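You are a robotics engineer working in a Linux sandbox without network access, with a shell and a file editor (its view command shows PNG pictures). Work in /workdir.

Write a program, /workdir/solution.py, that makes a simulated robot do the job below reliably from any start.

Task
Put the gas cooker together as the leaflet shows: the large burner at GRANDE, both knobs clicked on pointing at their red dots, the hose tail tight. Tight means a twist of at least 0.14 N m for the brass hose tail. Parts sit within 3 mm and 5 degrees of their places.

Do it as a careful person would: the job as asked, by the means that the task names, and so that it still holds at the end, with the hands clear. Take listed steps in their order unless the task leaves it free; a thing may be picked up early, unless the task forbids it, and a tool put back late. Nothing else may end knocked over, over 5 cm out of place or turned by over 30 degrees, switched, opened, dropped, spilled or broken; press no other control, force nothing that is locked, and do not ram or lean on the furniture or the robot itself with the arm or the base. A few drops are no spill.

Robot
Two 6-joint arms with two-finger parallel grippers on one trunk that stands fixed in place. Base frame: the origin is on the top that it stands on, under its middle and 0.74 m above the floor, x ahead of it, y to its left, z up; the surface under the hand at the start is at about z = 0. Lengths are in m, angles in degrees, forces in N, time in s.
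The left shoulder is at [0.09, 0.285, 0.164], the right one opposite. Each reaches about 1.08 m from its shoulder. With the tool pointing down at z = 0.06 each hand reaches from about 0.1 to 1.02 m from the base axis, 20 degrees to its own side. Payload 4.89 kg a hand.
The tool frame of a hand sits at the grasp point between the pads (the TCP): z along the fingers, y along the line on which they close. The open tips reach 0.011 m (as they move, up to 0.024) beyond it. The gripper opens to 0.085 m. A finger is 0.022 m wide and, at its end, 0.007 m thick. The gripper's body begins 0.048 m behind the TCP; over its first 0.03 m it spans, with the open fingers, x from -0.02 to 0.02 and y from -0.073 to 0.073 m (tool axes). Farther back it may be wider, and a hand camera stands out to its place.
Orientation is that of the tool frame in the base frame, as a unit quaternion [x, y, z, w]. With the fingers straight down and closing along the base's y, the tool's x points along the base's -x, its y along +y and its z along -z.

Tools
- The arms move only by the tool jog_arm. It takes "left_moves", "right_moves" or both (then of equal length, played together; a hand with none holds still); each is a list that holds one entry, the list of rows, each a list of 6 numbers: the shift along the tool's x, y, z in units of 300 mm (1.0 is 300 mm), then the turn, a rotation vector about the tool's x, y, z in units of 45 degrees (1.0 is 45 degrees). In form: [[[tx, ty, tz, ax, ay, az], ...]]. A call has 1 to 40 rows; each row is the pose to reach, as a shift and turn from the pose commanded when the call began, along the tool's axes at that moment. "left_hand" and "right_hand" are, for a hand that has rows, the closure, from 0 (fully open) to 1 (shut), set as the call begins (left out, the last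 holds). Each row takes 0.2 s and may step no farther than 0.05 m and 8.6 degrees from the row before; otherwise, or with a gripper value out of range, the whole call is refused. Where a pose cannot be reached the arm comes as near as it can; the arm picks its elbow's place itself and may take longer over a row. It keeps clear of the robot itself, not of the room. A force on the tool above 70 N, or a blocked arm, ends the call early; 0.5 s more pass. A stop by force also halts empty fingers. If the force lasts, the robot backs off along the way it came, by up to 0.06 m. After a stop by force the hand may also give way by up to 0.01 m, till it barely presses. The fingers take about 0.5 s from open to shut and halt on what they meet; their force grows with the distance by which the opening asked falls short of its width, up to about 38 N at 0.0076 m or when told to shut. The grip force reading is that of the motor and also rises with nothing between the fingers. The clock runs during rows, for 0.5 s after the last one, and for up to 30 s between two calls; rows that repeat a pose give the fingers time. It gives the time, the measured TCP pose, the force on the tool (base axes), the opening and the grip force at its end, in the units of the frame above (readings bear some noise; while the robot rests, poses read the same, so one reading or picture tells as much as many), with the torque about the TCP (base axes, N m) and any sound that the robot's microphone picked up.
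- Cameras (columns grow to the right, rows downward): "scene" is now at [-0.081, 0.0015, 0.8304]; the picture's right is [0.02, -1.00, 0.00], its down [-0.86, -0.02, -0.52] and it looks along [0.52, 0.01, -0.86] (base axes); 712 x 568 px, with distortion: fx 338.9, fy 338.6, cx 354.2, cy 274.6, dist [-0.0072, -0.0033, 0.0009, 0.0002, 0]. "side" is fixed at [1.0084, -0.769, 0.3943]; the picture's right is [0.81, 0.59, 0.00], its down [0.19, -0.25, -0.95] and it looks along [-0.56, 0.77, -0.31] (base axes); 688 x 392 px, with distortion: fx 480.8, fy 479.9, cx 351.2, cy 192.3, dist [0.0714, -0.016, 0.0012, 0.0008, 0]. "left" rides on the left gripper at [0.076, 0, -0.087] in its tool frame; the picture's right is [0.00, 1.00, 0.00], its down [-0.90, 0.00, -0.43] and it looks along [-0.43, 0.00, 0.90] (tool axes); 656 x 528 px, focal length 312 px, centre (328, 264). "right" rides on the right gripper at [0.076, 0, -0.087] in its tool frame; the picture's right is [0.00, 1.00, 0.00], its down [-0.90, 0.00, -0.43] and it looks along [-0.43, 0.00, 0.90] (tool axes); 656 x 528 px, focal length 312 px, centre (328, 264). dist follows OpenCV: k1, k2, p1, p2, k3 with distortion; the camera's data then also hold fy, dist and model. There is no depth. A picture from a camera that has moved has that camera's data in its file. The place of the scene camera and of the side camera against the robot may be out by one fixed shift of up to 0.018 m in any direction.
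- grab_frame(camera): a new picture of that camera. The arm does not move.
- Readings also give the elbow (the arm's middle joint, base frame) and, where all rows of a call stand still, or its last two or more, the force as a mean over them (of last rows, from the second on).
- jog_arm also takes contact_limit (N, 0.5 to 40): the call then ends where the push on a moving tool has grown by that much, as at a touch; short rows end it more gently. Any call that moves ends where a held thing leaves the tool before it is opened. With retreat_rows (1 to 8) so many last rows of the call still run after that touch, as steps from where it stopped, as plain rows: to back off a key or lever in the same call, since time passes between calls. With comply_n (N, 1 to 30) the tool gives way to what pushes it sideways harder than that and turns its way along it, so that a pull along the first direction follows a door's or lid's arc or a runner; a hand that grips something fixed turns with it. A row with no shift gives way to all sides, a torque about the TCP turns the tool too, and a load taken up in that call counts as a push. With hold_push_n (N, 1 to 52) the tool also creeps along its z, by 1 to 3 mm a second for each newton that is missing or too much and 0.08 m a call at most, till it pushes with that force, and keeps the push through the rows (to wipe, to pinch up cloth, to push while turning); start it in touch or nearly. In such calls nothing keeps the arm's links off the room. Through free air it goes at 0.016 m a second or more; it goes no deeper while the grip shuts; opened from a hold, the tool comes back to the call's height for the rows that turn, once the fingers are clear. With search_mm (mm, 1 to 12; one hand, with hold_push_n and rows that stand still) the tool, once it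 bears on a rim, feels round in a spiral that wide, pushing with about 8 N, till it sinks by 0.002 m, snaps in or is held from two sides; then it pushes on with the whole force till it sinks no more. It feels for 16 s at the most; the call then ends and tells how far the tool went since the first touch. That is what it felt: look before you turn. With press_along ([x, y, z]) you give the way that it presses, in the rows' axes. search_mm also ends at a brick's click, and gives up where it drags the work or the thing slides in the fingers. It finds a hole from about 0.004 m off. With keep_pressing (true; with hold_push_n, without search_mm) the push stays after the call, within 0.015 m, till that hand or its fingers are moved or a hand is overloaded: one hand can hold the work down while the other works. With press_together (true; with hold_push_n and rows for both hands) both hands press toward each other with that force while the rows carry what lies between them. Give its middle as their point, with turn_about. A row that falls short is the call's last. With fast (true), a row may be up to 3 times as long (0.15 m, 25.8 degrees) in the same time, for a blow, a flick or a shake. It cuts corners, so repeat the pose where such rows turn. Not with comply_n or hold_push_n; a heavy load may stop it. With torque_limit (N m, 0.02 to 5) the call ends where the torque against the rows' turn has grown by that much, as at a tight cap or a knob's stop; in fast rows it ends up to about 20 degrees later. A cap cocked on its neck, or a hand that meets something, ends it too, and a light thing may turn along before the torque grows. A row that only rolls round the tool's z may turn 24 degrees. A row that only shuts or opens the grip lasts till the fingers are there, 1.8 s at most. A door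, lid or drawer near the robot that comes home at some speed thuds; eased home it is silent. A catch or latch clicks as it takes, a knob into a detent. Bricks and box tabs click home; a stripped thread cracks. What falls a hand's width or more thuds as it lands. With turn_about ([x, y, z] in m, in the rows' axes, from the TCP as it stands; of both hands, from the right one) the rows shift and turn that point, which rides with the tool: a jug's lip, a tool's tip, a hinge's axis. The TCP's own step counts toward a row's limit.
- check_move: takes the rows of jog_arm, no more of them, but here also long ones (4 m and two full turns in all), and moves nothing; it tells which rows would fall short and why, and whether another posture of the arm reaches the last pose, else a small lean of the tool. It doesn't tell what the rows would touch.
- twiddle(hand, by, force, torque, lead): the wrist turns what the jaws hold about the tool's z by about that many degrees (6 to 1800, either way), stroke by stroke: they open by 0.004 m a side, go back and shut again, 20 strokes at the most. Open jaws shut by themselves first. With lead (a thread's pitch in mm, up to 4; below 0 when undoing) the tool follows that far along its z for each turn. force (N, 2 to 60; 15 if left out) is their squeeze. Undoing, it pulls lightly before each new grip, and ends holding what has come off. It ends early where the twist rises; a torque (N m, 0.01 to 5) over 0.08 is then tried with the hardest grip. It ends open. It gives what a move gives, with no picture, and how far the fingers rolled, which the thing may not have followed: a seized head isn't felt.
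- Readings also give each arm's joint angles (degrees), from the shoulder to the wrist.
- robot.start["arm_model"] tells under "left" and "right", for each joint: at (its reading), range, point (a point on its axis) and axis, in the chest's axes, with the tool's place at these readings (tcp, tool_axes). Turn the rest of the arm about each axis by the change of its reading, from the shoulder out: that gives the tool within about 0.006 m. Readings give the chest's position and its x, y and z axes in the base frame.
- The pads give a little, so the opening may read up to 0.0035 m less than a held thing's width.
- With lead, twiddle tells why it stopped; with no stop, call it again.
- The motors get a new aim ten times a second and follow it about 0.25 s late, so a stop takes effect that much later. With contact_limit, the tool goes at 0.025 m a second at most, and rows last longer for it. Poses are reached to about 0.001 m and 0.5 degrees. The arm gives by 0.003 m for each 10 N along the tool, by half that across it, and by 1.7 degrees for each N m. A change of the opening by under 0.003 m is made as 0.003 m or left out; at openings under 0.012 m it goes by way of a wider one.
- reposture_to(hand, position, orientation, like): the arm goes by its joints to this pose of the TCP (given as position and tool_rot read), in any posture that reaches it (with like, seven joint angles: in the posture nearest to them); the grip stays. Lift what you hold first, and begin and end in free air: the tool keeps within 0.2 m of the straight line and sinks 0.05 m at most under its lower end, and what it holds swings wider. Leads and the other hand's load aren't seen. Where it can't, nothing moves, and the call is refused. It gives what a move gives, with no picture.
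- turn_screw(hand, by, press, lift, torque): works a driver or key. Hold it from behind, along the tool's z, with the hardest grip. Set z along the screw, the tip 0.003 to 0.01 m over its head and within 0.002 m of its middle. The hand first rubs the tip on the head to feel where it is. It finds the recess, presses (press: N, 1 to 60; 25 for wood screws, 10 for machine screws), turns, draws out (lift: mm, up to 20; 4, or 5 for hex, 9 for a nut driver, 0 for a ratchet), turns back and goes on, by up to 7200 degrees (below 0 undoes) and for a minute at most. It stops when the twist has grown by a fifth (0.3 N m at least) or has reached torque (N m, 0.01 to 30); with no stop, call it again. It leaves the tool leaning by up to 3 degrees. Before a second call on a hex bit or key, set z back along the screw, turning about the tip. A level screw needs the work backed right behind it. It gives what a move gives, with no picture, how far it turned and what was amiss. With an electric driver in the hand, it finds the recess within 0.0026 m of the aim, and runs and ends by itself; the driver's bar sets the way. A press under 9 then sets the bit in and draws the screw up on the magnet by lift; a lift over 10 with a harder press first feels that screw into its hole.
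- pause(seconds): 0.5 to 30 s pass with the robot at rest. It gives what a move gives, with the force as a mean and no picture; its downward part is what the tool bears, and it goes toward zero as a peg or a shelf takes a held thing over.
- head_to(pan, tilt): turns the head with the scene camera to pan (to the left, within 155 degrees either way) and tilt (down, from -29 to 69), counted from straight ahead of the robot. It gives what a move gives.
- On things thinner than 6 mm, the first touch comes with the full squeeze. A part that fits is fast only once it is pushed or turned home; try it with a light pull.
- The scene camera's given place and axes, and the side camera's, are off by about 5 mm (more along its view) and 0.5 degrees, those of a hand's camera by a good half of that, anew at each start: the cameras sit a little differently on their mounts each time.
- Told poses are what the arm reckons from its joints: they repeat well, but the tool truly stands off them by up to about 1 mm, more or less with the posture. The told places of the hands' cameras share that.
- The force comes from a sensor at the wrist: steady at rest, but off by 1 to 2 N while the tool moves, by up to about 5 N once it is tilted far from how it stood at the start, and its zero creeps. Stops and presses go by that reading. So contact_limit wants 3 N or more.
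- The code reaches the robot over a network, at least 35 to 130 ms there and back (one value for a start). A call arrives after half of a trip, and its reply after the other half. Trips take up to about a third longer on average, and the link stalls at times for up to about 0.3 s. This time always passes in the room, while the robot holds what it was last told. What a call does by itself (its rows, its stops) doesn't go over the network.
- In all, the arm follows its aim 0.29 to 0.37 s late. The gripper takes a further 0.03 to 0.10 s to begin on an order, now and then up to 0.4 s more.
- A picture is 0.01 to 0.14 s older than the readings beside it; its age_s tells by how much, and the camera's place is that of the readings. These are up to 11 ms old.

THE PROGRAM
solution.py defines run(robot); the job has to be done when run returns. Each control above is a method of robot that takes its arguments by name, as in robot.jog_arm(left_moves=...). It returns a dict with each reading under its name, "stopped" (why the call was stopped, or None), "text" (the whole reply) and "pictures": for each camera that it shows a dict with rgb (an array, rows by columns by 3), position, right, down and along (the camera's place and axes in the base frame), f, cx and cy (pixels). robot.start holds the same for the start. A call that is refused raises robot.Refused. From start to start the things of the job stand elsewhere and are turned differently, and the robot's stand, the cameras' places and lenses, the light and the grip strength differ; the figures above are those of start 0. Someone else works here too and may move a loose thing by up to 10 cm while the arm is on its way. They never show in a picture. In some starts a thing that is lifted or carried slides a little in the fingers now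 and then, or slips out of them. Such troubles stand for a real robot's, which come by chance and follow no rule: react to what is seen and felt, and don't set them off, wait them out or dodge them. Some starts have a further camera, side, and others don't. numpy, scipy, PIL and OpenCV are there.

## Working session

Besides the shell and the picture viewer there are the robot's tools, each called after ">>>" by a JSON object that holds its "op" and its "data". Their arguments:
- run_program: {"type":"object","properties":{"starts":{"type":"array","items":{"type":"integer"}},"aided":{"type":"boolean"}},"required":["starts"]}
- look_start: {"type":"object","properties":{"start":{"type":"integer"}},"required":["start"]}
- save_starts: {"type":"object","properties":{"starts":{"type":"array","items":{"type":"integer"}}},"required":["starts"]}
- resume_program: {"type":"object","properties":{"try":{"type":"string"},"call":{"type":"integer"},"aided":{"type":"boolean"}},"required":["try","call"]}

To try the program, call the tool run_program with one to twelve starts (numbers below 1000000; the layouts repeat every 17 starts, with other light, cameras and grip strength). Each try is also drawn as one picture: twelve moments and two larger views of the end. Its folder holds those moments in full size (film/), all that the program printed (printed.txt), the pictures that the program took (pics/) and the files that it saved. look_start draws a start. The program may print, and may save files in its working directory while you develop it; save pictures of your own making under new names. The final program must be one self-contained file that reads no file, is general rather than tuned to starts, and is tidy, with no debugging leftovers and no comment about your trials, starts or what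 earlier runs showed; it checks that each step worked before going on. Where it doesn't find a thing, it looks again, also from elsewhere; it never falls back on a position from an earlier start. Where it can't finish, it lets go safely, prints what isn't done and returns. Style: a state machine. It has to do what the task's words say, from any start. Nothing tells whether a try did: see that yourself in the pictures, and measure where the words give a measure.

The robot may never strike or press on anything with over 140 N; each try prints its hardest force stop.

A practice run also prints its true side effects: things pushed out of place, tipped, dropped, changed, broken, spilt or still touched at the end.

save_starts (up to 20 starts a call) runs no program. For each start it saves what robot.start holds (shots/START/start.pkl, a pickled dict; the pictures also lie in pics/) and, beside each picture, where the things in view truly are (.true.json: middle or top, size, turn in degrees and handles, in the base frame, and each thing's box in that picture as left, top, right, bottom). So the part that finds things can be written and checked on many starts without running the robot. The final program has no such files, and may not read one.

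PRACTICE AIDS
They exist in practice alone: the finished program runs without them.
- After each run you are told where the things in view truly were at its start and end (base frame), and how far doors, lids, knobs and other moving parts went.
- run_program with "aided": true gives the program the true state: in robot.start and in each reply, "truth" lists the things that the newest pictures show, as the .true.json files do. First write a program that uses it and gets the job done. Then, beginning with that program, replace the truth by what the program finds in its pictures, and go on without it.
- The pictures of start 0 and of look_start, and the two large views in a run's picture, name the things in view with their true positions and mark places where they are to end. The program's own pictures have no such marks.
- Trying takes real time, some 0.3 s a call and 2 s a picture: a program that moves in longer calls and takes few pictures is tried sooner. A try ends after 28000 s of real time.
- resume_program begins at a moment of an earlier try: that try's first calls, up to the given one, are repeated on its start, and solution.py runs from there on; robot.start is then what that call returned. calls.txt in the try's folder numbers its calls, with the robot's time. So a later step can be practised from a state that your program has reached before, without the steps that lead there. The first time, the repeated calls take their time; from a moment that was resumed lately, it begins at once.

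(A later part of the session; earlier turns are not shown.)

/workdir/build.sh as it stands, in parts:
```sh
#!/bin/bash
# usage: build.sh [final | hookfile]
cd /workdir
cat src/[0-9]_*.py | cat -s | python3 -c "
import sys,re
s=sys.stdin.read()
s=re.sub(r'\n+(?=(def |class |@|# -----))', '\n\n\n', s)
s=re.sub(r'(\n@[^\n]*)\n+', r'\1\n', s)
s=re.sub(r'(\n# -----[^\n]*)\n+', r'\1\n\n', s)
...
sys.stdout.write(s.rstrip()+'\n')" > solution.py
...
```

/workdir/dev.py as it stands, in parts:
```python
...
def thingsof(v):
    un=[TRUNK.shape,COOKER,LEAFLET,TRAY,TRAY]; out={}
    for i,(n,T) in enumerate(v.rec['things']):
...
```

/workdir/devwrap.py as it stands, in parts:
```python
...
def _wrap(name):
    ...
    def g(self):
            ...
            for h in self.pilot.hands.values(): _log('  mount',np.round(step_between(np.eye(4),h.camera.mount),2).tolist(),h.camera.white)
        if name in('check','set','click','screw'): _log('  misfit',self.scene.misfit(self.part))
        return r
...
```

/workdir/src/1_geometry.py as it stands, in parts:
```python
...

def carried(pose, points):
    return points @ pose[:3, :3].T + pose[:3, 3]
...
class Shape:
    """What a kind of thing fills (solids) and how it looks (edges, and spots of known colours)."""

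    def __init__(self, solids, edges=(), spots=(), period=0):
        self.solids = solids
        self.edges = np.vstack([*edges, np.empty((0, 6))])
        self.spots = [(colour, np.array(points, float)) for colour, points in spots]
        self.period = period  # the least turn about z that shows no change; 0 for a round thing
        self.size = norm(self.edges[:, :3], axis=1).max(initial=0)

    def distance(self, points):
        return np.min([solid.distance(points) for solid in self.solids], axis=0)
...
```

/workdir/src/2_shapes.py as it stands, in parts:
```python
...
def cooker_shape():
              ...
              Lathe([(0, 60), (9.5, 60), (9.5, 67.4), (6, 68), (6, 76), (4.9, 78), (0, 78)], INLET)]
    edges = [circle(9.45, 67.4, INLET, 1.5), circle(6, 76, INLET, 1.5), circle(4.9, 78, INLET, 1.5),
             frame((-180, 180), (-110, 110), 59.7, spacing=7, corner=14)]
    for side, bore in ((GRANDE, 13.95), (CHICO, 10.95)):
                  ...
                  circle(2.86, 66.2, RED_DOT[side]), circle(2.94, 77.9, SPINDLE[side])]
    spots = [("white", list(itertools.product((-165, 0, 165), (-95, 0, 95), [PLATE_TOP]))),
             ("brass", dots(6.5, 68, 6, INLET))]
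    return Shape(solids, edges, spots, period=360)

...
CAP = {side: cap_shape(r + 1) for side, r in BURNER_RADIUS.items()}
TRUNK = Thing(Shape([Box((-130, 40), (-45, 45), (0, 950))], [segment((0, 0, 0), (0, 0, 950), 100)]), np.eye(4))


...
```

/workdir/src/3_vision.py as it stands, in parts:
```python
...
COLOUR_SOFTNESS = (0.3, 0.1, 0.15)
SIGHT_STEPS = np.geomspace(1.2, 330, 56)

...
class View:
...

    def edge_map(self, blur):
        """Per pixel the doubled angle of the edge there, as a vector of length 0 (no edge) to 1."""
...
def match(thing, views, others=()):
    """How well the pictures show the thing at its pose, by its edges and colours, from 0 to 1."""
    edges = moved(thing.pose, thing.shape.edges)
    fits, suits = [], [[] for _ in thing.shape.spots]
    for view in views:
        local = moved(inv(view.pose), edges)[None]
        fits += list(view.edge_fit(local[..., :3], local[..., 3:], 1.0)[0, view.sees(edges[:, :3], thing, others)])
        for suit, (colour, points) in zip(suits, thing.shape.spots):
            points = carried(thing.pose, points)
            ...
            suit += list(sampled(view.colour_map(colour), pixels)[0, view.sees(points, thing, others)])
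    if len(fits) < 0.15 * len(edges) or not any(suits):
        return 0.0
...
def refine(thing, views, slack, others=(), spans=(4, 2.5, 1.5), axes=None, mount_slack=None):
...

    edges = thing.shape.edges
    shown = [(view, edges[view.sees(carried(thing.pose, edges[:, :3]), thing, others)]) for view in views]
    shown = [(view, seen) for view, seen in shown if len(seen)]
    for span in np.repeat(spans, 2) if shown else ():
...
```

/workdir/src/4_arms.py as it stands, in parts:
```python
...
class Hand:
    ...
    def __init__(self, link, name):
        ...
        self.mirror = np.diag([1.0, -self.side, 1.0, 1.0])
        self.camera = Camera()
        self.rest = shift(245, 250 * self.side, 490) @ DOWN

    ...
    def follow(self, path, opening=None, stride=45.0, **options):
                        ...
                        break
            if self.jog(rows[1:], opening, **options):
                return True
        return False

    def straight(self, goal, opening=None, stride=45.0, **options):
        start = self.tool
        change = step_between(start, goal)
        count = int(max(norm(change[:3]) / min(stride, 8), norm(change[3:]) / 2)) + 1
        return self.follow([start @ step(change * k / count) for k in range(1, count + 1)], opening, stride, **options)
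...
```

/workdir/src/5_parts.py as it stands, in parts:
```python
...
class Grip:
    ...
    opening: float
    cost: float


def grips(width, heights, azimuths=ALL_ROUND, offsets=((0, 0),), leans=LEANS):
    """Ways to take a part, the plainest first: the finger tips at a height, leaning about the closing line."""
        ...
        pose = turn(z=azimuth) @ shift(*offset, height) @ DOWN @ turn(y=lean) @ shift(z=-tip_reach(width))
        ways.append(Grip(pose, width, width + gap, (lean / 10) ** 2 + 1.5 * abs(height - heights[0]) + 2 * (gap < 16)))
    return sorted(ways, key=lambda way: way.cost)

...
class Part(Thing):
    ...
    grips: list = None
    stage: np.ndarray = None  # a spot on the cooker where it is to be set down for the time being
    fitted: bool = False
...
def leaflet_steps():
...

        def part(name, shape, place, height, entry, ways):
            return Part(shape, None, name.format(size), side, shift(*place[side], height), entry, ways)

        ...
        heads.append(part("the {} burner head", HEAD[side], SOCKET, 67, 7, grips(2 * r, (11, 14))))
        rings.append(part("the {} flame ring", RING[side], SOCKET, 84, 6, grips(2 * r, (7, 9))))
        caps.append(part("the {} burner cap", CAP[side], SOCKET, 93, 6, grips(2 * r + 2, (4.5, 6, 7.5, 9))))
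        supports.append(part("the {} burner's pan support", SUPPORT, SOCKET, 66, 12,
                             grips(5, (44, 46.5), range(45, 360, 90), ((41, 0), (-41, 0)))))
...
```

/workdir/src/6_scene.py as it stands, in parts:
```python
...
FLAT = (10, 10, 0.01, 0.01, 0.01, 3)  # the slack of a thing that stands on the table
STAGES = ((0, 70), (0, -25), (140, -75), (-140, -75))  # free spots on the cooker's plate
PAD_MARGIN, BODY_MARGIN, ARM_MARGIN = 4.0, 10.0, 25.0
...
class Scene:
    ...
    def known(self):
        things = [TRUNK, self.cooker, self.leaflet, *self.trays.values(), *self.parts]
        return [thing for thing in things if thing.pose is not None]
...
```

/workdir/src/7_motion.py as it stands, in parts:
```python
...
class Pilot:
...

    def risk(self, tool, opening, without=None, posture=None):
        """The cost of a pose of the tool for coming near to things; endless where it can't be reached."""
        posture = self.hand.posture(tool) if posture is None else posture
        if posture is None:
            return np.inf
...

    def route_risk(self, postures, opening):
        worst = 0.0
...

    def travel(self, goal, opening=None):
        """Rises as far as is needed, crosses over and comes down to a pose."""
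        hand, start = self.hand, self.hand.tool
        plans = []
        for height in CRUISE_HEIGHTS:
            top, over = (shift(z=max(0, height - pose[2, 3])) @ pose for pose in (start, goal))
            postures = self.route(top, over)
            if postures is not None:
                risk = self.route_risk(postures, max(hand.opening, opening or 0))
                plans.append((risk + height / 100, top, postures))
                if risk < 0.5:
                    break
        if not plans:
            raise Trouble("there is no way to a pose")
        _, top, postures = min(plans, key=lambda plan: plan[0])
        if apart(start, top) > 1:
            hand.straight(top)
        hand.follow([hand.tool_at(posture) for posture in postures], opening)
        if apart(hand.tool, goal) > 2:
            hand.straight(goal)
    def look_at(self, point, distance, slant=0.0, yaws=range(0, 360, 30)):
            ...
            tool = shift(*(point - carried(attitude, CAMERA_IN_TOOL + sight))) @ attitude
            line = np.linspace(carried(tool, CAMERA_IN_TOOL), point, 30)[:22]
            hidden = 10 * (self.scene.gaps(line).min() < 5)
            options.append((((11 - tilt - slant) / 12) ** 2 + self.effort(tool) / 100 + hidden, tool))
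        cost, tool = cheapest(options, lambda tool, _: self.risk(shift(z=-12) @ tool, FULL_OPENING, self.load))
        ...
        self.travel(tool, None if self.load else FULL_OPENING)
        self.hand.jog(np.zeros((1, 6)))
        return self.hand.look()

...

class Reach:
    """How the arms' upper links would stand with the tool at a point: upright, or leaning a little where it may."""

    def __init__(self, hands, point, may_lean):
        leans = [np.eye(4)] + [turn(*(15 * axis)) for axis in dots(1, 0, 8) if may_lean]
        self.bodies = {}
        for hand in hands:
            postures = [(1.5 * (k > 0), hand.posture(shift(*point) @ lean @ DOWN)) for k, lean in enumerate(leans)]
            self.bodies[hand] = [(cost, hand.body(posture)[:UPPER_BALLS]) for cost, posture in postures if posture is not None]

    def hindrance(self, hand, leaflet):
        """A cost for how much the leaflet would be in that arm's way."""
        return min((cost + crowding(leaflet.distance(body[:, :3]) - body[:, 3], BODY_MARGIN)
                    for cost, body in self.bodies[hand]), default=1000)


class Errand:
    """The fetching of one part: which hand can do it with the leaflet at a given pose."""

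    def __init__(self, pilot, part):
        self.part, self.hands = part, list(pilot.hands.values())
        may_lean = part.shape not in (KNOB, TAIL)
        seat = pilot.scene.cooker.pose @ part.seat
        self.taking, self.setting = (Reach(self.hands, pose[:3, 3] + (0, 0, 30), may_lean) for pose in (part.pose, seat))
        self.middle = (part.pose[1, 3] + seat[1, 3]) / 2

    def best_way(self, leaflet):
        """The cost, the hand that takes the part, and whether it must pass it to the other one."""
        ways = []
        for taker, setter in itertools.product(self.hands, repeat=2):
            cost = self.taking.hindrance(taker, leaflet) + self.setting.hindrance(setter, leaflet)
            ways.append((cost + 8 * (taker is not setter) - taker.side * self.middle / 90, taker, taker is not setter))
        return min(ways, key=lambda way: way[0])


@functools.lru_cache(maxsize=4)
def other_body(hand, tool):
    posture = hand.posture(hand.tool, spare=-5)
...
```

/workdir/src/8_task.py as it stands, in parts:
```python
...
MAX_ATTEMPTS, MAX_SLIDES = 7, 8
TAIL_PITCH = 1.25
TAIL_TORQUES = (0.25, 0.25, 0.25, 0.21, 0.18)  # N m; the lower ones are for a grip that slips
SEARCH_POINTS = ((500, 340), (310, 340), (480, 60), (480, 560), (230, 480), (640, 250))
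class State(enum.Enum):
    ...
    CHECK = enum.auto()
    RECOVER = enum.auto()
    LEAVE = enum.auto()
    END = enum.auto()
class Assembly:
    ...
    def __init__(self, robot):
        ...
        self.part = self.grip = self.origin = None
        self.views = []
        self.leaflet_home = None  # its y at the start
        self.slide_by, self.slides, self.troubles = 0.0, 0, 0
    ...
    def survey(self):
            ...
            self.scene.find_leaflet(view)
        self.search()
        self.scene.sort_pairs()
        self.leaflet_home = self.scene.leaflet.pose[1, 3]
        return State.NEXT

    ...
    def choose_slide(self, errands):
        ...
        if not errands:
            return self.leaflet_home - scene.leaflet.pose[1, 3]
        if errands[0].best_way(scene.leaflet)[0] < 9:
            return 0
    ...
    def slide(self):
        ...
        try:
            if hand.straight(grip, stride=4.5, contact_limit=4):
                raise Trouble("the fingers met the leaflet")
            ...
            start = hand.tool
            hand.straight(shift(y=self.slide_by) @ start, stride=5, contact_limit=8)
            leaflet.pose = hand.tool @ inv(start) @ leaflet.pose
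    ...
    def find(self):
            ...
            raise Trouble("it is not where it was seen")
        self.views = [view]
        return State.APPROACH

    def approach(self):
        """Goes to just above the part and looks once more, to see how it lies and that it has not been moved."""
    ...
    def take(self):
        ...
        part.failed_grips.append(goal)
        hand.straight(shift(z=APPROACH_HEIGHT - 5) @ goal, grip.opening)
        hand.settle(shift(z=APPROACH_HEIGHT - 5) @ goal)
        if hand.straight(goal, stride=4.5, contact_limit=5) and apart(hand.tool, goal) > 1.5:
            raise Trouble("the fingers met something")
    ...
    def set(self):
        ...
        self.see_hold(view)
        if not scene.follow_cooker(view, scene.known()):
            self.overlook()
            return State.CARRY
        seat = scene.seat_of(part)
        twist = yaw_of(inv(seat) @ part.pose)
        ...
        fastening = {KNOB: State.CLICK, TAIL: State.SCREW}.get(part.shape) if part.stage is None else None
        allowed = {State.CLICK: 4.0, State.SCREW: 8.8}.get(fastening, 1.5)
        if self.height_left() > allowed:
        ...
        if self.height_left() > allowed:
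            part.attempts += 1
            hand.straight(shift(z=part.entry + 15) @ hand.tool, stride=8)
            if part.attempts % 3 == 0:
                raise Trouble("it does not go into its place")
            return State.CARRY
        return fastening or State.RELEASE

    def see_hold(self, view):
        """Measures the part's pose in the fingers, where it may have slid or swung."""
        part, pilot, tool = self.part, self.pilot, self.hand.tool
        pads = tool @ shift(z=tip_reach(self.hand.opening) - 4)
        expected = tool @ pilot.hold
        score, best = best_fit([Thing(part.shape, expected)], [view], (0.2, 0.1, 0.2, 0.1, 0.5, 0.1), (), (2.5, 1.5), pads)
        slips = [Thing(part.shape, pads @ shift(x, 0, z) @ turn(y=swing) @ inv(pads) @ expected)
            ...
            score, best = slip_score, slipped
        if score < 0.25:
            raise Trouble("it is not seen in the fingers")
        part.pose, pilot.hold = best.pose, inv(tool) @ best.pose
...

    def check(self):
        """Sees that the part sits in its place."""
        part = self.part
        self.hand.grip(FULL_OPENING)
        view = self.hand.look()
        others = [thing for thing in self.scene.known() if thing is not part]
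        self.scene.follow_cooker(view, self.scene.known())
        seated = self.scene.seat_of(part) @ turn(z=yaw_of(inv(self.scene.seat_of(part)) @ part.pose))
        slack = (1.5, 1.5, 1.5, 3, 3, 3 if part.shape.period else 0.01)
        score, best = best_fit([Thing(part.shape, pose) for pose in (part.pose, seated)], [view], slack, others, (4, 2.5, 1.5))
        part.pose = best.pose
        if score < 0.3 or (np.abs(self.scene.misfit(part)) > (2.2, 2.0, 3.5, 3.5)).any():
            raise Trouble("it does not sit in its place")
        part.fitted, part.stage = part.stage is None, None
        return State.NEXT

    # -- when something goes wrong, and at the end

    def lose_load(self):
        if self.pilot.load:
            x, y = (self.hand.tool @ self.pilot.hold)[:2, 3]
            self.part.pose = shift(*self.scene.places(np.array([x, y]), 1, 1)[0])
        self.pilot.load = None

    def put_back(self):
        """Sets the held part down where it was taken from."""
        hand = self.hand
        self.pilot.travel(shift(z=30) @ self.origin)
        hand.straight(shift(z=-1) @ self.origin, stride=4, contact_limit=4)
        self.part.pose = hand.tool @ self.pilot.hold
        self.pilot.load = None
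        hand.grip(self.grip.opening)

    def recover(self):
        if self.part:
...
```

```bash
cd /workdir && python3 - <<'E'
from ed import *
rep('2_shapes.py',"""TRUNK = Thing(Shape([Box((-130, 40), (-45, 45), (0, 950))], [segment((0, 0, 0), (0, 0, 950), 100)]), np.eye(4))
""","""# The robot's trunk, and with a margin the wall and its key cabinet behind the right shoulder.
ROOM = Thing(Shape([Box((-130, 40), (-45, 45), (0, 950)), Box((-600, -135), (-900, -495), (0, 1200)),
                    Box((-600, -175), (-900, -425), (640, 1200))], [segment((0, 0, 0), (0, 0, 1500), 100)]), np.eye(4))
""")
rep('6_scene.py','[TRUNK, self','[ROOM, self')
rep('/workdir/dev.py','TRUNK.shape','ROOM.shape')
rep('4_arms.py',"shift(245, 250 * self.side, 490) @ DOWN","shift(330, 250 * self.side, 600) @ DOWN",
"""            if self.jog(rows[1:], opening, **options):
""","""            settling = [] if options else rows[-1:]
            if self.jog(rows[1:] + settling, opening, **options):
""","""        self.camera = Camera()
""","""        self.shoulder = carried(self.mirror, SHOULDER)
        self.camera = Camera()
""")
rep('5_parts.py','SUPPORT, SOCKET, 66, 12,','SUPPORT, SOCKET, 66, 41,')
rep('7_motion.py',"""        self.hand.jog(np.zeros((1, 6)))
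""","")
method('7_motion.py','route','''
    def raised(self, pose, height):
        """The pose lifted to a height, and drawn in toward the shoulder as far as the arm's reach requires."""
        if height <= pose[2, 3]:
            return pose
        inward = (self.hand.shoulder - pose[:3, 3])[:2]
        poses = (shift(*(share * inward), height - pose[2, 3]) @ pose for share in np.arange(0, 0.3, 0.02))
        return next((high for high in poses if self.hand.posture(high, spare=0) is not None), pose)

    def route(self, start, goal, height):
        """The poses of the three legs of a way at some height: straight up, across by the joints, straight down."""
        top, over = self.raised(start, height), self.raised(goal, height)
        first, last = self.hand.posture(top, spare=-5), self.hand.posture(over, spare=0)
        if first is None or last is None:
            raise Trouble("a pose is out of reach")
        across = np.linspace(first, last, int(norm(last - first) / 0.6) + 2)[1:]
        return line(start, top), [self.hand.tool_at(posture) for posture in across], line(over, goal)
''')
method('7_motion.py','route_risk','''
    def passing_risk(self, tool, opening):
        """The cost of passing through a pose of the tool, with what it holds."""
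        risk = self.risk(tool, opening, self.load, spare=-5)
        if self.load:
            load = carried(tool @ self.hold, self.load.shape.hull)
            risk += crowding(self.scene.gaps(load, self.load), BODY_MARGIN + 4)
        return risk + crowding(self.scene.gaps(carried(tool, np.array([[0, 0, 20.0]])), self.load), 15) / 2
''')
method('7_motion.py','travel','''
    def travel(self, goal, opening=None):
        """Rises as far as is needed, crosses over and comes down to a pose."""
        start, widest = self.hand.tool, max(self.hand.opening, opening or 0)
        at_ends = max(self.passing_risk(pose, widest) for pose in (start, goal))
        plans = []
        for height in CRUISE_HEIGHTS:
            up, across, down = legs = self.route(start, goal, height)
            risk = max(self.passing_risk(pose, widest) for pose in up[3::3] + across[::-3] + down[:-3:3])
            plans.append((risk + height / 100, legs))
            if risk < 0.5:
                break
        cost, (up, across, down) = min(plans, key=lambda plan: plan[0])
        if not cost < min(at_ends, 30) + 14:
            raise Trouble("there is no free way to a pose")
        for leg, leg_opening in ((up, None), (across, opening), (down, None)):
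            self.hand.follow(leg, leg_opening)
        self.hand.settle(goal, tolerance=2.5)
''')
rep('7_motion.py','''    def risk(self, tool, opening, without=None, posture=None):''','''    def risk(self, tool, opening, without=None, spare=5.0):''',
"        posture = self.hand.posture(tool) if posture is None else posture\n","        posture = self.hand.posture(tool, spare)\n")
method('4_arms.py','straight','''
    def straight(self, goal, opening=None, stride=45.0, **options):
        return self.follow(line(self.tool, goal, min(stride, 8)) or [goal], opening, stride, **options)
''')
method('4_arms.py','settle','''
    def settle(self, goal, opening=None, stride=45.0, tolerance=1.2):
        """Goes straight to a pose unless it is there already, and once more if it falls short."""
        for _ in range(2):
            if norm(step_between(self.tool, goal)) > tolerance or abs((opening or self.opening) - self.opening) > 3:
                self.straight(goal, opening, stride)
''')
rep('1_geometry.py','''def carried(pose, points):''','''def line(start, end, spacing=8.0):
    """Poses in close steps on the straight way from one pose to another."""
    change = step_between(start, end)
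    count = int(np.ceil(max(norm(change[:3]) / spacing, norm(change[3:]) / 2) - 0.001))
    return [start @ step(change * k / count) for k in range(1, count + 1)]


def carried(pose, points):''',
"""        self.size = norm(self.edges[:, :3], axis=1).max(initial=0)
""","""        self.size = norm(self.edges[:, :3], axis=1).max(initial=0)
        self.hull = np.r_[self.edges[::2, :3], np.zeros((1, 3))]
""")
rep('7_motion.py',"""            line = np.linspace(carried(tool, CAMERA_IN_TOOL), point, 30)[:22]
            hidden = 10 * (self.scene.gaps(line).min() < 5)
""","""            hidden = 10 * (self.scene.gaps(np.linspace(carried(tool, CAMERA_IN_TOOL), point, 30)[:22]).min() < 5)
""")
s=open('/workdir/src/7_motion.py').read()
a,b=s.index('class Reach:'),s.index('@functools.lru_cache')
s=s[:a]+'''class Reach:
    """How an arm's upper links could stand when it holds a part at some pose."""

    def __init__(self, hand, part, pose):
        self.costs, bodies = [], []
        for grip in part.grips:
            posture = hand.posture(pose @ grip.pose) if grip.typical else None
            if posture is not None and hand.posture(shift(z=90) @ pose @ grip.pose) is not None:
                self.costs.append(grip.cost)
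                bodies.append(hand.body(posture)[:UPPER_BALLS])
        self.balls = np.reshape(bodies, (-1, UPPER_BALLS, 4))

    def hindrance(self, leaflet):
        """A cost for how much the leaflet would be in the arm's way."""
        gaps = leaflet.distance(self.balls[..., :3]) - self.balls[..., 3]
        return min((cost + crowding(gap, BODY_MARGIN) for cost, gap in zip(self.costs, gaps)), default=1000)


class Errand:
    """The fetching of one part: which hand can do it with the leaflet at a given pose."""

    def __init__(self, pilot, part):
        seat = pilot.scene.cooker.pose @ part.seat
        self.reaches = {hand: (Reach(hand, part, levelled(part.pose)), Reach(hand, part, seat)) for hand in pilot.hands.values()}
        self.middle = (part.pose[1, 3] + seat[1, 3]) / 2

    def best_way(self, leaflet):
        """The cost, the hand that takes the part, and whether it must pass it to the other one."""
        costs = {hand: [reach.hindrance(leaflet) for reach in reaches] for hand, reaches in self.reaches.items()}
        ways = []
        for taker, setter in itertools.product(costs, repeat=2):
            crossing = max(0, -taker.side * self.middle / 45)
            ways.append((costs[taker][0] + costs[setter][1] + crossing + 8 * (taker is not setter), taker, taker is not setter))
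        return min(ways, key=lambda way: way[0])


'''+s[b:]
open('/workdir/src/7_motion.py','w').write(s)
rep('5_parts.py',"""    cost: float

""","""    cost: float
    typical: bool  # one of the few that stand for all in rough planning

""","""        ways.append(Grip(pose, width, width + gap, (lean / 10) ** 2 + 1.5 * abs(height - heights[0]) + 2 * (gap < 16)))
""","""        cost = (lean / 10) ** 2 + 1.5 * abs(height - heights[0]) + 2 * (gap < 16)
        typical = (height, gap, azimuth % 45) == (heights[0], 16, 0) and abs(lean) in (0, 15)
        ways.append(Grip(pose, width, width + gap, cost, typical))
""")
rep('8_task.py',"if errands[0].best_way(scene.leaflet)[0] < 9:","if errands[0].best_way(scene.leaflet)[0] < 5:",
"stride=5, contact_limit=8)","stride=5, contact_limit=15)",
"""        hand.straight(shift(z=APPROACH_HEIGHT - 5) @ goal, grip.opening)
        hand.settle(shift(z=APPROACH_HEIGHT - 5) @ goal)
""","""        hand.settle(shift(z=APPROACH_HEIGHT - 5) @ goal, grip.opening)
""","{State.CLICK: 4.0, State.SCREW: 8.8}.get(fastening, 1.5)","{State.CLICK: 4.0, State.SCREW: 6.8}.get(fastening, 2.5)",
"""        if score < 0.25:
            raise Trouble("it is not seen in the fingers")""","""        if score < 0.12:
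            raise Trouble("it is not seen in the fingers")""")
E
cat t10.py
```

```text
exec(open('t8.py').read().split("import sys")[0].replace("print(q,r.start","0 and print(q,r.start"))
import sys
for k in map(int,sys.argv[1:]):
    a=setup(k); out=f'{k}:'; t0=time.time(); a.leaflet_home=a.scene.leaflet.pose[1,3]
    rd=dict(r.start); a.link.reading=rd
    for h in a.pilot.hands.values(): rd[h.name+'_position']=h.rest[:3,3]/1000; rd[h.name+'_tool_rot']=[0,1,0,0]
    for _ in range(25):
        s=a.next()
        if s is State.LEAVE: break
        if s is State.SLIDE:
            h,g=a.pilot.choose_leaflet_grip(a.slide_by); out+=f' SLIDE{a.slide_by:.0f}{h.name[0]}@{g[1,3]:.0f}'; a.scene.leaflet.pose=shift(y=a.slide_by)@a.scene.leaflet.pose; a.slides+=1; continue
        p=a.part; c,g=a.pilot.choose_grip(p,0.005)
        if c>5 or p.stage is not None: out+=f" {'STAGE ' if p.stage is not None else ''}{p.name.split()[-1][:4]}{a.hand.name[0]} {c:.0f}"+(f"/{tilt_of(g.pose@DOWN):.0f}" if g and tilt_of(g.pose@DOWN)>1 else '')
        p.pose=a.scene.seat_of(p); p.fitted,p.stage=p.stage is None,None
    print(out,'|',round(time.time()-t0))
```

```bash
cd /workdir && python3 - <<'E'
from ed import *
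rep('1_geometry.py','''    """What a kind of thing fills (solids) and how it looks (edges, and spots of known colours)."""

    def __init__(self, solids, edges=(), spots=(), period=0):
        self.solids = solids
        self.edges = np.vstack([*edges, np.empty((0, 6))])
''','''    """What a kind of thing fills (solids) and how it looks (edges, and spots of known colours).

    The outline holds rounded edges, which show only against the background.
    """

    def __init__(self, solids, edges=(), spots=(), period=0, outline=np.empty((0, 6))):
        self.solids = solids
        self.edges = np.vstack([outline, *edges])
        self.rounded = np.arange(len(self.edges)) < len(outline)
''')
rep('2_shapes.py',"""circle(4.9, 78, INLET, 1.5),
             frame((-180, 180), (-110, 110), 59.7, spacing=7, corner=14)]""","""circle(4.9, 78, INLET, 1.5)]""",
"""    spots = [("white", list(itertools.product((-165, 0, 165), (-95, 0, 95), [PLATE_TOP]))),
             ("brass", dots(6.5, 68, 6, INLET))]
    return Shape(solids, edges, spots, period=360)""","""    spots = [("white", list(itertools.product((-165, -110, 0, 110, 165), (-95, -45, 95), [PLATE_TOP]))),
             ("brass", dots(6.5, 68, 6, INLET))]
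    return Shape(solids, edges, spots, period=360, outline=frame((-180, 180), (-110, 110), 59.7, spacing=7, corner=14))""")
rep('3_vision.py','''    def edge_map(self, blur):''','''    def edges_seen(self, thing, others):
        """Those of a thing's edges, in its own frame, that the picture should show."""
        points = carried(thing.pose, thing.shape.edges[:, :3])
        away = points - self.pose[:3, 3]
        faint = thing.shape.rounded & (thing.distance(points + 10 * away / norm(away, axis=1)[:, None]) < -0.5)
        return thing.shape.edges[self.sees(points, thing, others) & ~faint]

    def edge_map(self, blur):''',
"""    edges = moved(thing.pose, thing.shape.edges)
    fits, suits""","""    fits, suits""",
"""        local = moved(inv(view.pose), edges)[None]
        fits += list(view.edge_fit(local[..., :3], local[..., 3:], 1.0)[0, view.sees(edges[:, :3], thing, others)])
""","""        local = moved(inv(view.pose) @ thing.pose, view.edges_seen(thing, others))[None]
        fits += list(view.edge_fit(local[..., :3], local[..., 3:], 1.0)[0]) if local.size else []
""","    if len(fits) < 0.15 * len(edges) or not any(suits):","    if len(fits) < min(0.15 * len(thing.shape.edges), FEWEST_EDGES) or not any(suits):",
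"""    edges = thing.shape.edges
    shown = [(view, edges[view.sees(carried(thing.pose, edges[:, :3]), thing, others)]) for view in views]
""","""    shown = [(view, view.edges_seen(thing, others)) for view in views]
""","SIGHT_STEPS = ","FEWEST_EDGES = 40\nSIGHT_STEPS = ")
method('6_scene.py','follow_cooker','''
    def follow_cooker(self, views):
        """Brings the cooker's pose up to date from close pictures. Tells whether it is still about there."""
        others = [thing for thing in self.known() if thing is not self.cooker]
        if sum(len(view.edges_seen(self.cooker, others)) for view in views) < 1.5 * FEWEST_EDGES:
            return True
        score, cooker = best_fit([Thing(COOKER, self.cooker.pose)], views, (1.5, 1.5, 0.01, 0.01, 0.01, 0.2), others, CLOSE)
        if score > 0.25:
            self.move_cooker(cooker.pose)
        return score > 0.25

    def sits(self, part, views, limits=(2.2, 2.2, 3.5, 3.5)):
        """Measures a part at its place. Tells whether it is there, within the limits of each misfit."""
        others = [thing for thing in self.known() if thing is not part]
        seat = self.seat_of(part)
        guesses = [Thing(part.shape, pose) for pose in (part.pose, seat @ turn(z=yaw_of(inv(seat) @ part.pose)))]
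        score, best = best_fit(guesses, views, (1.5, 1.5, 1.5, 3, 3, 3 if part.shape.period else 0.01), others, CLOSE)
        if score > 0.25:
            part.pose = best.pose
        leeway = (2, 0, 0, 0) if part.shape in (KNOB, TAIL) else 0
        return score > 0.25 and (np.abs(self.misfit(part)) < np.add(limits, leeway)).all()
''')
rep('6_scene.py',"STAGES = (","CLOSE = (4, 2.5, 1.5)  # the spans for fitting a thing whose pose is nearly known\nSTAGES = (",
"others, (4, 2.5, 1.5))\n        part.pose = best.pose\n        return score\n","""others, CLOSE)
        part.pose = best.pose
        return score

    def review(self, view, but):
        \"\"\"Forgets where loose parts lay that the picture should show and doesn't.\"\"\"
        for part in self.parts:
            others = [thing for thing in self.known() if thing is not part]
            if (part is not but and not part.fitted and part.pose is not None and apart(part.pose, but.pose) < 170
                    and len(view.edges_seen(part, others)) > 0.4 * len(part.shape.edges)
                    and best_fit([Thing(part.shape, part.pose)], [view], (3, 3, 2, 3, 3, 5), others, (6, 3, 1.5))[0] < 0.15):
                part.pose = None
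""")
rep('5_parts.py','''    stage: np.ndarray = None''','''    base: "Part" = None  # the part that it is set into, if that is not the cooker
    stage: np.ndarray = None''','entry, ways):','entry, ways, base=None):','entry, ways)\n','entry, ways, base)\n','grips(2 * r, (7, 9))))','grips(2 * r, (7, 9)), heads[-1]))',
'''6, grips(2 * r + 2, (4.5, 6, 7.5, 9))))''','''6,
                         grips(2 * r + 2, (4.5, 6, 7.5, 9)), rings[-1]))''')
rep('8_task.py',"""        if not scene.follow_cooker(view, scene.known()):
            self.overlook()
            return State.CARRY
""","""        if not scene.follow_cooker([view]):
            self.count_attempt("the cooker is not where it was seen")
            self.overlook()
            return State.CARRY
        if part.base and part.stage is None and not scene.sits(part.base, [view], LOOSE_LIMITS) and not self.confirm(part.base):
            print(f"{part.base.name} has come out of its place")
            part.base.fitted, part.stage = False, scene.free_stage(part)
        if apart(view.tool, hand.tool) > 1:
            return State.CARRY
""","""            part.attempts += 1
            hand.straight(shift(z=part.entry + 15) @ hand.tool, stride=8)
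            if part.attempts % 3 == 0:
                raise Trouble("it does not go into its place")
            return State.CARRY
        return fastening or State.RELEASE
""","""            hand.straight(shift(z=part.entry + 15) @ hand.tool, stride=8)
            self.count_attempt("it does not go into its place")
            return State.CARRY
        return fastening or State.RELEASE

    def count_attempt(self, what):
        \"\"\"Notes that a step has to be made again; every third time the part is laid down for a fresh start.\"\"\"
        self.part.attempts += 1
        if self.part.attempts % 3 == 0:
            raise Trouble(what)
        print(f"{self.part.name}: {what}")
""","""        self.views = [view]
        return State.APPROACH
""","""        self.views = [view]
        self.scene.review(view, part)
        return State.NEXT if self.scene.missing() else State.APPROACH
""","TAIL_PITCH = 1.25\n","LOOSE_LIMITS = (2.8, 3.0, 4.8, 4.8)  # of each misfit, beyond which a fitted part is set in anew\nTAIL_PITCH = 1.25\n",
"    RECOVER = enum.auto()\n","    INSPECT = enum.auto()\n    RECOVER = enum.auto()\n",
"""        self.search()
        errands =""","""        self.search()
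        if not waiting and not self.inspected:
            return State.INSPECT
        errands =""","""        self.views = []
""","""        self.views, self.inspected = [], False
""")
method('8_task.py','check','''
    def check(self):
        """Sees that the part sits in its place."""
        part, scene = self.part, self.scene
        self.hand.grip(FULL_OPENING)
        views = [self.hand.look()]
        if not ((scene.follow_cooker(views) and scene.sits(part, views)) or self.confirm(part)):
            raise Trouble("it does not sit in its place")
        part.fitted, part.stage, self.inspected = part.stage is None, None, False
        return State.NEXT

    def confirm(self, part):
        """Finds the cooker anew and looks at a part's place from two sides. Tells whether it sits there."""
        self.overlook()
        seat, side = self.scene.seat_of(part), self.hand.side
        views = [self.pilot.look_at(seat[:3, 3], 170 + part.shape.size, 12, [side * (yaw + more) for more in (0, -25, 25)])
                 for yaw in (-40, 70)]
        self.scene.follow_cooker(views)
        return self.scene.sits(part, views, LOOSE_LIMITS)

    def inspect(self):
        """Looks over the finished cooker, for parts that have been shifted since they were set."""
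        scene = self.scene
        views = [self.pilot.look_at(carried(scene.cooker.pose, np.array([x, y, PLATE_TOP])), 260, 6)
                 for x, y in ((95, 50), (0, -50), (-90, 20))]
        scene.follow_cooker(views)
        covered = [part.base for part in scene.parts]
        for part in scene.parts:
            if part not in covered and not (scene.sits(part, views, LOOSE_LIMITS) or self.confirm(part)):
                print(f"{part.name} has come out of its place")
                part.fitted, part.attempts = False, part.attempts + 2
        self.inspected = True
        return State.NEXT
''')
rep('/workdir/devwrap.py',"if name in('check','set','click','screw'): _log","if name=='inspect': _log('  inspected',[(p.name.split()[-1],np.round(self.scene.misfit(p),1).tolist()) for p in self.scene.parts if p.fitted])\n        if name in('check','set','click','screw'): _log")
rep('/workdir/t10.py',"if s is State.LEAVE: break","if s is State.LEAVE: break\n        if s is State.INSPECT: a.inspected=True; continue")
E
./build.sh && python3 t10.py $(seq 0 16)
```

```text
1623 solution.py
0: STAGE capl 1 SLIDE30l@95 SLIDE-30l@125 | 6
1: suppr 6/22 | 5
2: SLIDE-70l@197 SLIDE70l@127 | 5
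3: SLIDE30l@104 SLIDE-30l@134 | 6
4: STAGE capl 1 SLIDE100l@58 capr 6/15 SLIDE-100l@158 | 8
5: SLIDE20l@115 SLIDE-20l@135 | 6
6: capl 12 SLIDE-10l@127 SLIDE10l@117 | 8
7: SLIDE40l@116 SLIDE-40l@156 | 6
8: SLIDE30l@107 capl 23 SLIDE-30l@137 | 9
9: | 4
10: STAGE capl 4 SLIDE70l@62 SLIDE-70l@132 | 8
11: | 4
12: STAGE capl 1 SLIDE50l@114 capr 5/8 SLIDE-50l@164 | 8
13: SLIDE20l@106 SLIDE-20l@126 | 6
14: SLIDE70l@106 SLIDE-40l@146 SLIDE-30l@136 | 7
15: dishl 8/15 suppl 6/15 taill 7 | 7
16: capr 6/15 taill 5 | 4
```

```bash
cd /workdir && python3 - <<'E'
from ed import *
rep('8_task.py',"""            return self.leaflet_home - scene.leaflet.pose[1, 3]
""","""            back = self.leaflet_home - scene.leaflet.pose[1, 3]
            return back if abs(back) > 22 else 0
""")
E
./build.sh
```

```text
1624 solution.py
```

>>> {"op": "run_program", "data": {"starts": [0,3,4,6,8,14]}}

```text
start 0: the program ran to its end; ended at 119 s after 56 calls; force stops 0; side effects: none; picture: runs/018_start0/film.png
truly, at the start (base frame, m): gas cooker body middle [0.502, -0.023, 0.04], turned 93.0 degrees; steel drip dish middle [0.573, -0.389, 0.01], turned 93.0 degrees; large burner head middle [0.535, -0.276, 0.017], turned 93.0 degrees; large brass flame ring middle [0.453, -0.28, 0.012], turned 93.0 degrees; large black burner cap middle [0.258, -0.308, 0.007], turned -151.0 degrees; black pan support middle [0.422, -0.401, 0.031], turned 93.0 degrees; steel drip dish middle [0.557, 0.34, 0.01], turned 90.0 degrees; small burner head middle [0.504, 0.243, 0.016], turned -57.0 degrees; small brass flame ring middle [0.443, 0.225, 0.012], turned 90.0 degrees; small black burner cap middle [0.302, 0.229, 0.009], turned 156.0 degrees; black pan support middle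 [0.405, 0.344, 0.031], turned 90.0 degrees; black cooker knob middle [0.615, -0.266, 0.015], turned 73.0 degrees; black cooker knob middle [0.605, 0.22, 0.015], turned 110.0 degrees; brass hose tail middle [0.627, 0.278, 0.023], turned 90.0 degrees; small burner tray middle [0.485, 0.3, 0.007], turned 90.0 degrees; gas cooker leaflet middle [0.182, -0.032, 0.133], turned 85.0 degrees
truly, at the end (base frame, m): gas cooker body middle [0.502, -0.023, 0.04], turned 93.0 degrees; steel drip dish middle [0.573, -0.389, 0.01], turned 93.0 degrees; large burner head middle [0.535, -0.276, 0.017], turned 93.0 degrees; large brass flame ring middle [0.453, -0.28, 0.012], turned 93.0 degrees; large black burner cap middle [0.258, -0.308, 0.007], turned -151.0 degrees; black pan support middle [0.422, -0.401, 0.031], turned 93.0 degrees; steel drip dish middle [0.557, 0.34, 0.01], turned 90.0 degrees; small burner head middle [0.504, 0.243, 0.016], turned -57.0 degrees; small brass flame ring middle [0.443, 0.225, 0.012], turned 90.0 degrees; small black burner cap middle [0.449, -0.025, 0.073], turned 124.0 degrees; black pan support middle [0.405, 0.344, 0.031], turned 90.0 degrees; black cooker knob middle [0.615, -0.266, 0.015], turned 73.0 degrees; black cooker knob middle [0.605, 0.22, 0.015], turned 110.0 degrees; brass hose tail middle [0.627, 0.278, 0.023], turned 90.0 degrees
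the large burner's drip dish: there is no free way to a pose
the large burner's drip dish: there is no free way to a pose
the large burner's drip dish: there is no free way to a pose
the large burner's drip dish: there is no free way to a pose
the large burner's drip dish: there is no free way to a pose
the large burner's drip dish: there is no free way to a pose
the large burner's drip dish: there is no free way to a pose
the large burner's drip dish: there is no free way to a pose
Not done: the large burner's drip dish, the small burner's drip dish, the small burner head, the large burner head, the large flame ring, the small flame ring, the small burner cap, the large burner cap, the large burner's pan support, the small burner's pan support, the large burner's knob, the small burner's knob, the hose tail

start 3: the program ran to its end; ended at 730 s after 330 calls; force stops 0; side effects: none; picture: runs/018_start3/film.png
truly, at the start (base frame, m): gas cooker body middle [0.457, -0.033, 0.04], turned -85.0 degrees; steel drip dish middle [0.557, -0.4, 0.01], turned 90.0 degrees; large burner head middle [0.525, -0.285, 0.017], turned 90.0 degrees; large brass flame ring middle [0.443, -0.285, 0.012], turned 90.0 degrees; large black burner cap middle [0.363, -0.285, 0.012], turned 90.0 degrees; black pan support middle [0.405, -0.404, 0.031], turned 90.0 degrees; steel drip dish middle [0.557, 0.34, 0.01], turned 90.0 degrees; small burner head middle [0.501, 0.199, 0.016], turned -8.0 degrees; small brass flame ring middle [0.443, 0.225, 0.012], turned 90.0 degrees; small black burner cap middle [0.306, 0.255, 0.009], turned -87.0 degrees; black pan support middle [0.405, 0.344, 0.031], turned 90.0 degrees; black cooker knob middle [0.605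, -0.28, 0.015], turned 70.0 degrees; black cooker knob middle [0.605, 0.22, 0.015], turned 110.0 degrees; brass hose tail middle [0.627, 0.278, 0.023], turned 90.0 degrees; small burner tray middle [0.485, 0.3, 0.007], turned 90.0 degrees; large burner tray middle [0.485, -0.36, 0.007], turned 90.0 degrees
truly, at the end (base frame, m): gas cooker body middle [0.457, -0.033, 0.04], turned -85.0 degrees; steel drip dish middle [0.459, 0.055, 0.072], turned 153.0 degrees; large burner head middle [0.459, 0.055, 0.079], turned 125.0 degrees; large brass flame ring middle [0.459, 0.056, 0.092], turned 125.0 degrees; large black burner cap middle [0.46, 0.057, 0.1], turned 125.0 degrees; black pan support middle [0.457, 0.056, 0.093], turned -175.0 degrees; steel drip dish middle [0.473, -0.12, 0.072], turned 35.0 degrees; small burner head middle [0.473, -0.12, 0.079], turned -34.0 degrees; small brass flame ring middle [0.473, -0.12, 0.092], turned 65.0 degrees; small black burner cap middle [0.474, -0.12, 0.1], turned -86.0 degrees; black pan support middle [0.474, -0.12, 0.093], turned 4.0 degrees; black cooker knob middle [0.355, 0.004, 0.079], turned -85.0 degrees; black cooker knob middle [0.362, -0.085, 0.079], turned -85.0 degrees; brass hose tail middle [0.584, -0.153, 0.087], turned 68.0 degrees
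truly, parts that move: brown mailer left inner wall turns from 90 (shut) to 0 (open) degrees: 0 at the start, 0 to 0 on the way, 0 at the end
the large burner's drip dish: there is no free way to a pose
the small burner cap: stopped in row 4 (left hand): the held thing left the tool; the commanded pose is now the measured one
the survey: there is no free way to a pose
the survey: there is no free way to a pose
the survey: there is no free way to a pose
the survey: there is no free way to a pose
the survey: there is no free way to a pose
the survey: there is no free way to a pose
the survey: there is no free way to a pose
The cooker is put together.

start 4: the program ran to its end; ended at 125 s after 56 calls; force stops 0; side effects: none; picture: runs/018_start4/film.png
truly, at the start (base frame, m): gas cooker body middle [0.508, -0.081, 0.04], turned 3.0 degrees; steel drip dish middle [0.562, -0.497, 0.01], turned 91.0 degrees; large burner head middle [0.527, -0.383, 0.017], turned 91.0 degrees; large brass flame ring middle [0.446, -0.385, 0.012], turned 91.0 degrees; large black burner cap middle [0.247, -0.429, 0.007], turned 43.0 degrees; black pan support middle [0.41, -0.505, 0.031], turned 91.0 degrees; steel drip dish middle [0.568, 0.233, 0.01], turned 91.0 degrees; small burner head middle [0.538, 0.118, 0.017], turned 91.0 degrees; small brass flame ring middle [0.456, 0.116, 0.012], turned 91.0 degrees; small black burner cap middle [0.279, 0.139, 0.007], turned 23.0 degrees; black pan support middle [0.416, 0.235, 0.031], turned 91.0 degrees; black cooker knob middle [0.607, -0.376, 0.015], turned 71.0 degrees; black cooker knob middle [0.618, 0.114, 0.015], turned 111.0 degrees; brass hose tail middle [0.639, 0.172, 0.023], turned 91.0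 degrees; small burner tray middle [0.496, 0.192, 0.007], turned 91.0 degrees; large burner tray middle [0.489, -0.459, 0.007], turned 91.0 degrees
truly, at the end (base frame, m): gas cooker body middle [0.508, -0.081, 0.04], turned 3.0 degrees; steel drip dish middle [0.562, -0.497, 0.01], turned 91.0 degrees; large burner head middle [0.527, -0.383, 0.017], turned 91.0 degrees; large brass flame ring middle [0.446, -0.385, 0.012], turned 91.0 degrees; large black burner cap middle [0.247, -0.429, 0.007], turned 43.0 degrees; black pan support middle [0.41, -0.505, 0.031], turned 91.0 degrees; steel drip dish middle [0.568, 0.233, 0.01], turned 91.0 degrees; small burner head middle [0.538, 0.118, 0.017], turned 91.0 degrees; small brass flame ring middle [0.456, 0.116, 0.012], turned 91.0 degrees; small black burner cap middle [0.505, -0.028, 0.073], turned 27.0 degrees; black pan support middle [0.416, 0.235, 0.031], turned 91.0 degrees; black cooker knob middle [0.607, -0.376, 0.015], turned 71.0 degrees; black cooker knob middle [0.618, 0.114, 0.015], turned 111.0 degrees; brass hose tail middle [0.639, 0.172, 0.023], turned 91.0 degrees
the large burner's drip dish: there is no free way to a pose
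the large burner's drip dish: there is no free way to a pose
the large burner's drip dish: there is no free way to a pose
the large burner's drip dish: there is no free way to a pose
the large burner's drip dish: there is no free way to a pose
the large burner's drip dish: there is no free way to a pose
the large burner's drip dish: there is no free way to a pose
the large burner's drip dish: there is no free way to a pose
Not done: the large burner's drip dish, the small burner's drip dish, the small burner head, the large burner head, the large flame ring, the small flame ring, the small burner cap, the large burner cap, the large burner's pan support, the small burner's pan support, the large burner's knob, the small burner's knob, the hose tail

start 6: the program ran to its end; ended at 448 s after 247 calls; force stops 0; side effects: none; picture: runs/018_start6/film.png
truly, at the start (base frame, m): gas cooker body middle [0.506, -0.077, 0.04], turned 177.0 degrees; steel drip dish middle [0.557, -0.4, 0.01], turned 90.0 degrees; large burner head middle [0.525, -0.285, 0.017], turned 90.0 degrees; large brass flame ring middle [0.443, -0.285, 0.012], turned 90.0 degrees; large black burner cap middle [0.363, -0.285, 0.012], turned 90.0 degrees; black pan support middle [0.405, -0.404, 0.031], turned 90.0 degrees; steel drip dish middle [0.557, 0.34, 0.01], turned 90.0 degrees; small burner head middle [0.488, 0.228, 0.016], turned -31.0 degrees; small brass flame ring middle [0.504, 0.162, 0.008], turned -176.0 degrees; small black burner cap middle [0.344, 0.205, 0.013], turned 85.0 degrees; black pan support middle [0.405, 0.344, 0.031], turned 90.0 degrees; black cooker knob middle [0.605, -0.28, 0.015], turned 70.0 degrees; black cooker knob middle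 [0.605, 0.22, 0.015], turned 110.0 degrees; brass hose tail middle [0.627, 0.278, 0.023], turned 90.0 degrees; small burner tray middle [0.485, 0.3, 0.007], turned 90.0 degrees; large burner tray middle [0.485, -0.36, 0.007], turned 90.0 degrees
truly, at the end (base frame, m): gas cooker body middle [0.506, -0.077, 0.04], turned 177.0 degrees; steel drip dish middle [0.593, -0.091, 0.072], turned 117.0 degrees; large burner head middle [0.594, -0.09, 0.079], turned 111.0 degrees; large brass flame ring middle [0.594, -0.091, 0.092], turned 111.0 degrees; large black burner cap middle [0.594, -0.09, 0.1], turned 88.0 degrees; black pan support middle [0.594, -0.09, 0.093], turned 87.0 degrees; steel drip dish middle [0.418, -0.081, 0.072], turned 27.0 degrees; small burner head middle [0.417, -0.082, 0.079], turned -64.0 degrees; small brass flame ring middle [0.417, -0.082, 0.092], turned 152.0 degrees; small black burner cap middle [0.418, -0.082, 0.1], turned 52.0 degrees; black pan support middle [0.417, -0.082, 0.093], turned -3.0 degrees; black cooker knob middle [0.556, 0.02, 0.079], turned 177.0 degrees; black cooker knob middle [0.605, 0.22, 0.015], turned 110.0 degrees; brass hose tail middle [0.627, 0.278, 0.023], turned 90.0 degrees; gas cooker leaflet middle [0.184, 0.007, 0.133], turned 92.0 degrees
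the large burner's pan support: the fingers did not close on it
the small burner's knob: there is no free way to a pose
the small burner's knob: there is no free way to a pose
the small burner's knob: there is no free way to a pose
the small burner's knob: there is no free way to a pose
the small burner's knob: there is no free way to a pose
the small burner's knob: there is no free way to a pose
the small burner's knob: there is no free way to a pose
the small burner's knob: there is no free way to a pose
while leaving: there is no free way to a pose
Not done: the small burner's knob, the hose tail

start 8: the program ran to its end; ended at 85 s after 37 calls; force stops 0; side effects: none; picture: runs/018_start8/film.png
truly, at the start (base frame, m): gas cooker body middle [0.509, -0.026, 0.04], turned 94.0 degrees; steel drip dish middle [0.557, -0.4, 0.01], turned 90.0 degrees; large burner head middle [0.525, -0.285, 0.017], turned 90.0 degrees; large brass flame ring middle [0.443, -0.285, 0.012], turned 90.0 degrees; large black burner cap middle [0.259, -0.308, 0.007], turned 70.0 degrees; black pan support middle [0.405, -0.404, 0.031], turned 90.0 degrees; steel drip dish middle [0.557, 0.34, 0.01], turned 90.0 degrees; small burner head middle [0.525, 0.225, 0.017], turned 90.0 degrees; small brass flame ring middle [0.423, 0.244, 0.012], turned 151.0 degrees; small black burner cap middle [0.344, 0.21, 0.011], turned -13.0 degrees; black pan support middle [0.405, 0.344, 0.031], turned 90.0 degrees; black cooker knob middle [0.605, -0.28, 0.015], turned 70.0 degrees; black cooker knob middle [0.605, 0.22, 0.015], turned 110.0 degrees; brass hose tail middle [0.627, 0.278, 0.023], turned 90.0 degrees; small burner tray middle [0.485, 0.3, 0.007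], turned 90.0 degrees; large burner tray middle [0.485, -0.36, 0.007], turned 90.0 degrees
truly, at the end (base frame, m): gas cooker body middle [0.509, -0.026, 0.04], turned 94.0 degrees; steel drip dish middle [0.557, -0.4, 0.01], turned 90.0 degrees; large burner head middle [0.525, -0.285, 0.017], turned 90.0 degrees; large brass flame ring middle [0.443, -0.285, 0.012], turned 90.0 degrees; large black burner cap middle [0.259, -0.308, 0.007], turned 70.0 degrees; black pan support middle [0.405, -0.404, 0.031], turned 90.0 degrees; steel drip dish middle [0.557, 0.34, 0.01], turned 90.0 degrees; small burner head middle [0.525, 0.225, 0.017], turned 90.0 degrees; small brass flame ring middle [0.423, 0.244, 0.012], turned 151.0 degrees; small black burner cap middle [0.344, 0.21, 0.011], turned -13.0 degrees; black pan support middle [0.405, 0.344, 0.031], turned 90.0 degrees; black cooker knob middle [0.605, -0.28, 0.015], turned 70.0 degrees; black cooker knob middle [0.605, 0.22, 0.015], turned 110.0 degrees; brass hose tail middle [0.627, 0.278, 0.023], turned 90.0 degrees
the large burner's drip dish: there is no free way to a pose
the large burner's drip dish: there is no free way to a pose
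the large burner's drip dish: there is no free way to a pose
the large burner's drip dish: there is no free way to a pose
the large burner's drip dish: there is no free way to a pose
the large burner's drip dish: there is no free way to a pose
the large burner's drip dish: there is no free way to a pose
the large burner's drip dish: there is no free way to a pose
Not done: the large burner's drip dish, the small burner's drip dish, the small burner head, the large burner head, the large flame ring, the small flame ring, the small burner cap, the large burner cap, the large burner's pan support, the small burner's pan support, the large burner's knob, the small burner's knob, the hose tail

start 14: the program ran to its end; ended at 64 s after 32 calls; force stops 0; side effects: none; picture: runs/018_start14/film.png
truly, at the start (base frame, m): gas cooker body middle [0.493, -0.03, 0.04], turned -99.0 degrees; steel drip dish middle [0.557, -0.4, 0.01], turned 90.0 degrees; large burner head middle [0.525, -0.285, 0.017], turned 90.0 degrees; large brass flame ring middle [0.435, -0.275, 0.012], turned -179.0 degrees; large black burner cap middle [0.363, -0.285, 0.012], turned 90.0 degrees; black pan support middle [0.405, -0.404, 0.031], turned 90.0 degrees; steel drip dish middle [0.557, 0.34, 0.01], turned 90.0 degrees; small burner head middle [0.525, 0.225, 0.017], turned 90.0 degrees; small brass flame ring middle [0.443, 0.225, 0.012], turned 90.0 degrees; small black burner cap middle [0.363, 0.225, 0.012], turned 90.0 degrees; black pan support middle [0.405, 0.344, 0.031], turned 90.0 degrees; black cooker knob middle [0.605, -0.28, 0.015], turned 70.0 degrees; black cooker knob middle [0.605, 0.22, 0.015], turned 110.0 degrees; brass hose tail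 middle [0.627, 0.278, 0.023], turned 90.0 degrees; small burner tray middle [0.485, 0.3, 0.007], turned 90.0 degrees; large burner tray middle [0.485, -0.36, 0.007], turned 90.0 degrees
truly, at the end (base frame, m): gas cooker body middle [0.493, -0.03, 0.04], turned -99.0 degrees; steel drip dish middle [0.557, -0.4, 0.01], turned 90.0 degrees; large burner head middle [0.525, -0.285, 0.017], turned 90.0 degrees; large brass flame ring middle [0.435, -0.275, 0.012], turned -179.0 degrees; large black burner cap middle [0.363, -0.285, 0.012], turned 90.0 degrees; black pan support middle [0.405, -0.404, 0.031], turned 90.0 degrees; steel drip dish middle [0.557, 0.34, 0.01], turned 90.0 degrees; small burner head middle [0.525, 0.225, 0.017], turned 90.0 degrees; small brass flame ring middle [0.443, 0.225, 0.012], turned 90.0 degrees; small black burner cap middle [0.363, 0.225, 0.012], turned 90.0 degrees; black pan support middle [0.405, 0.344, 0.031], turned 90.0 degrees; black cooker knob middle [0.605, -0.28, 0.015], turned 70.0 degrees; black cooker knob middle [0.605, 0.22, 0.015], turned 110.0 degrees; brass hose tail middle [0.627, 0.278, 0.023], turned 90.0 degrees
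the large burner's drip dish: there is no free way to a pose
the large burner's drip dish: there is no free way to a pose
the large burner's drip dish: there is no free way to a pose
the large burner's drip dish: there is no free way to a pose
the large burner's drip dish: there is no free way to a pose
the large burner's drip dish: there is no free way to a pose
the large burner's drip dish: there is no free way to a pose
the large burner's drip dish: there is no free way to a pose
Not done: the large burner's drip dish, the small burner's drip dish, the small burner head, the large burner head, the large flame ring, the small flame ring, the small burner cap, the large burner cap, the large burner's pan support, the small burner's pan support, the large burner's knob, the small burner's knob, the hose tail
```

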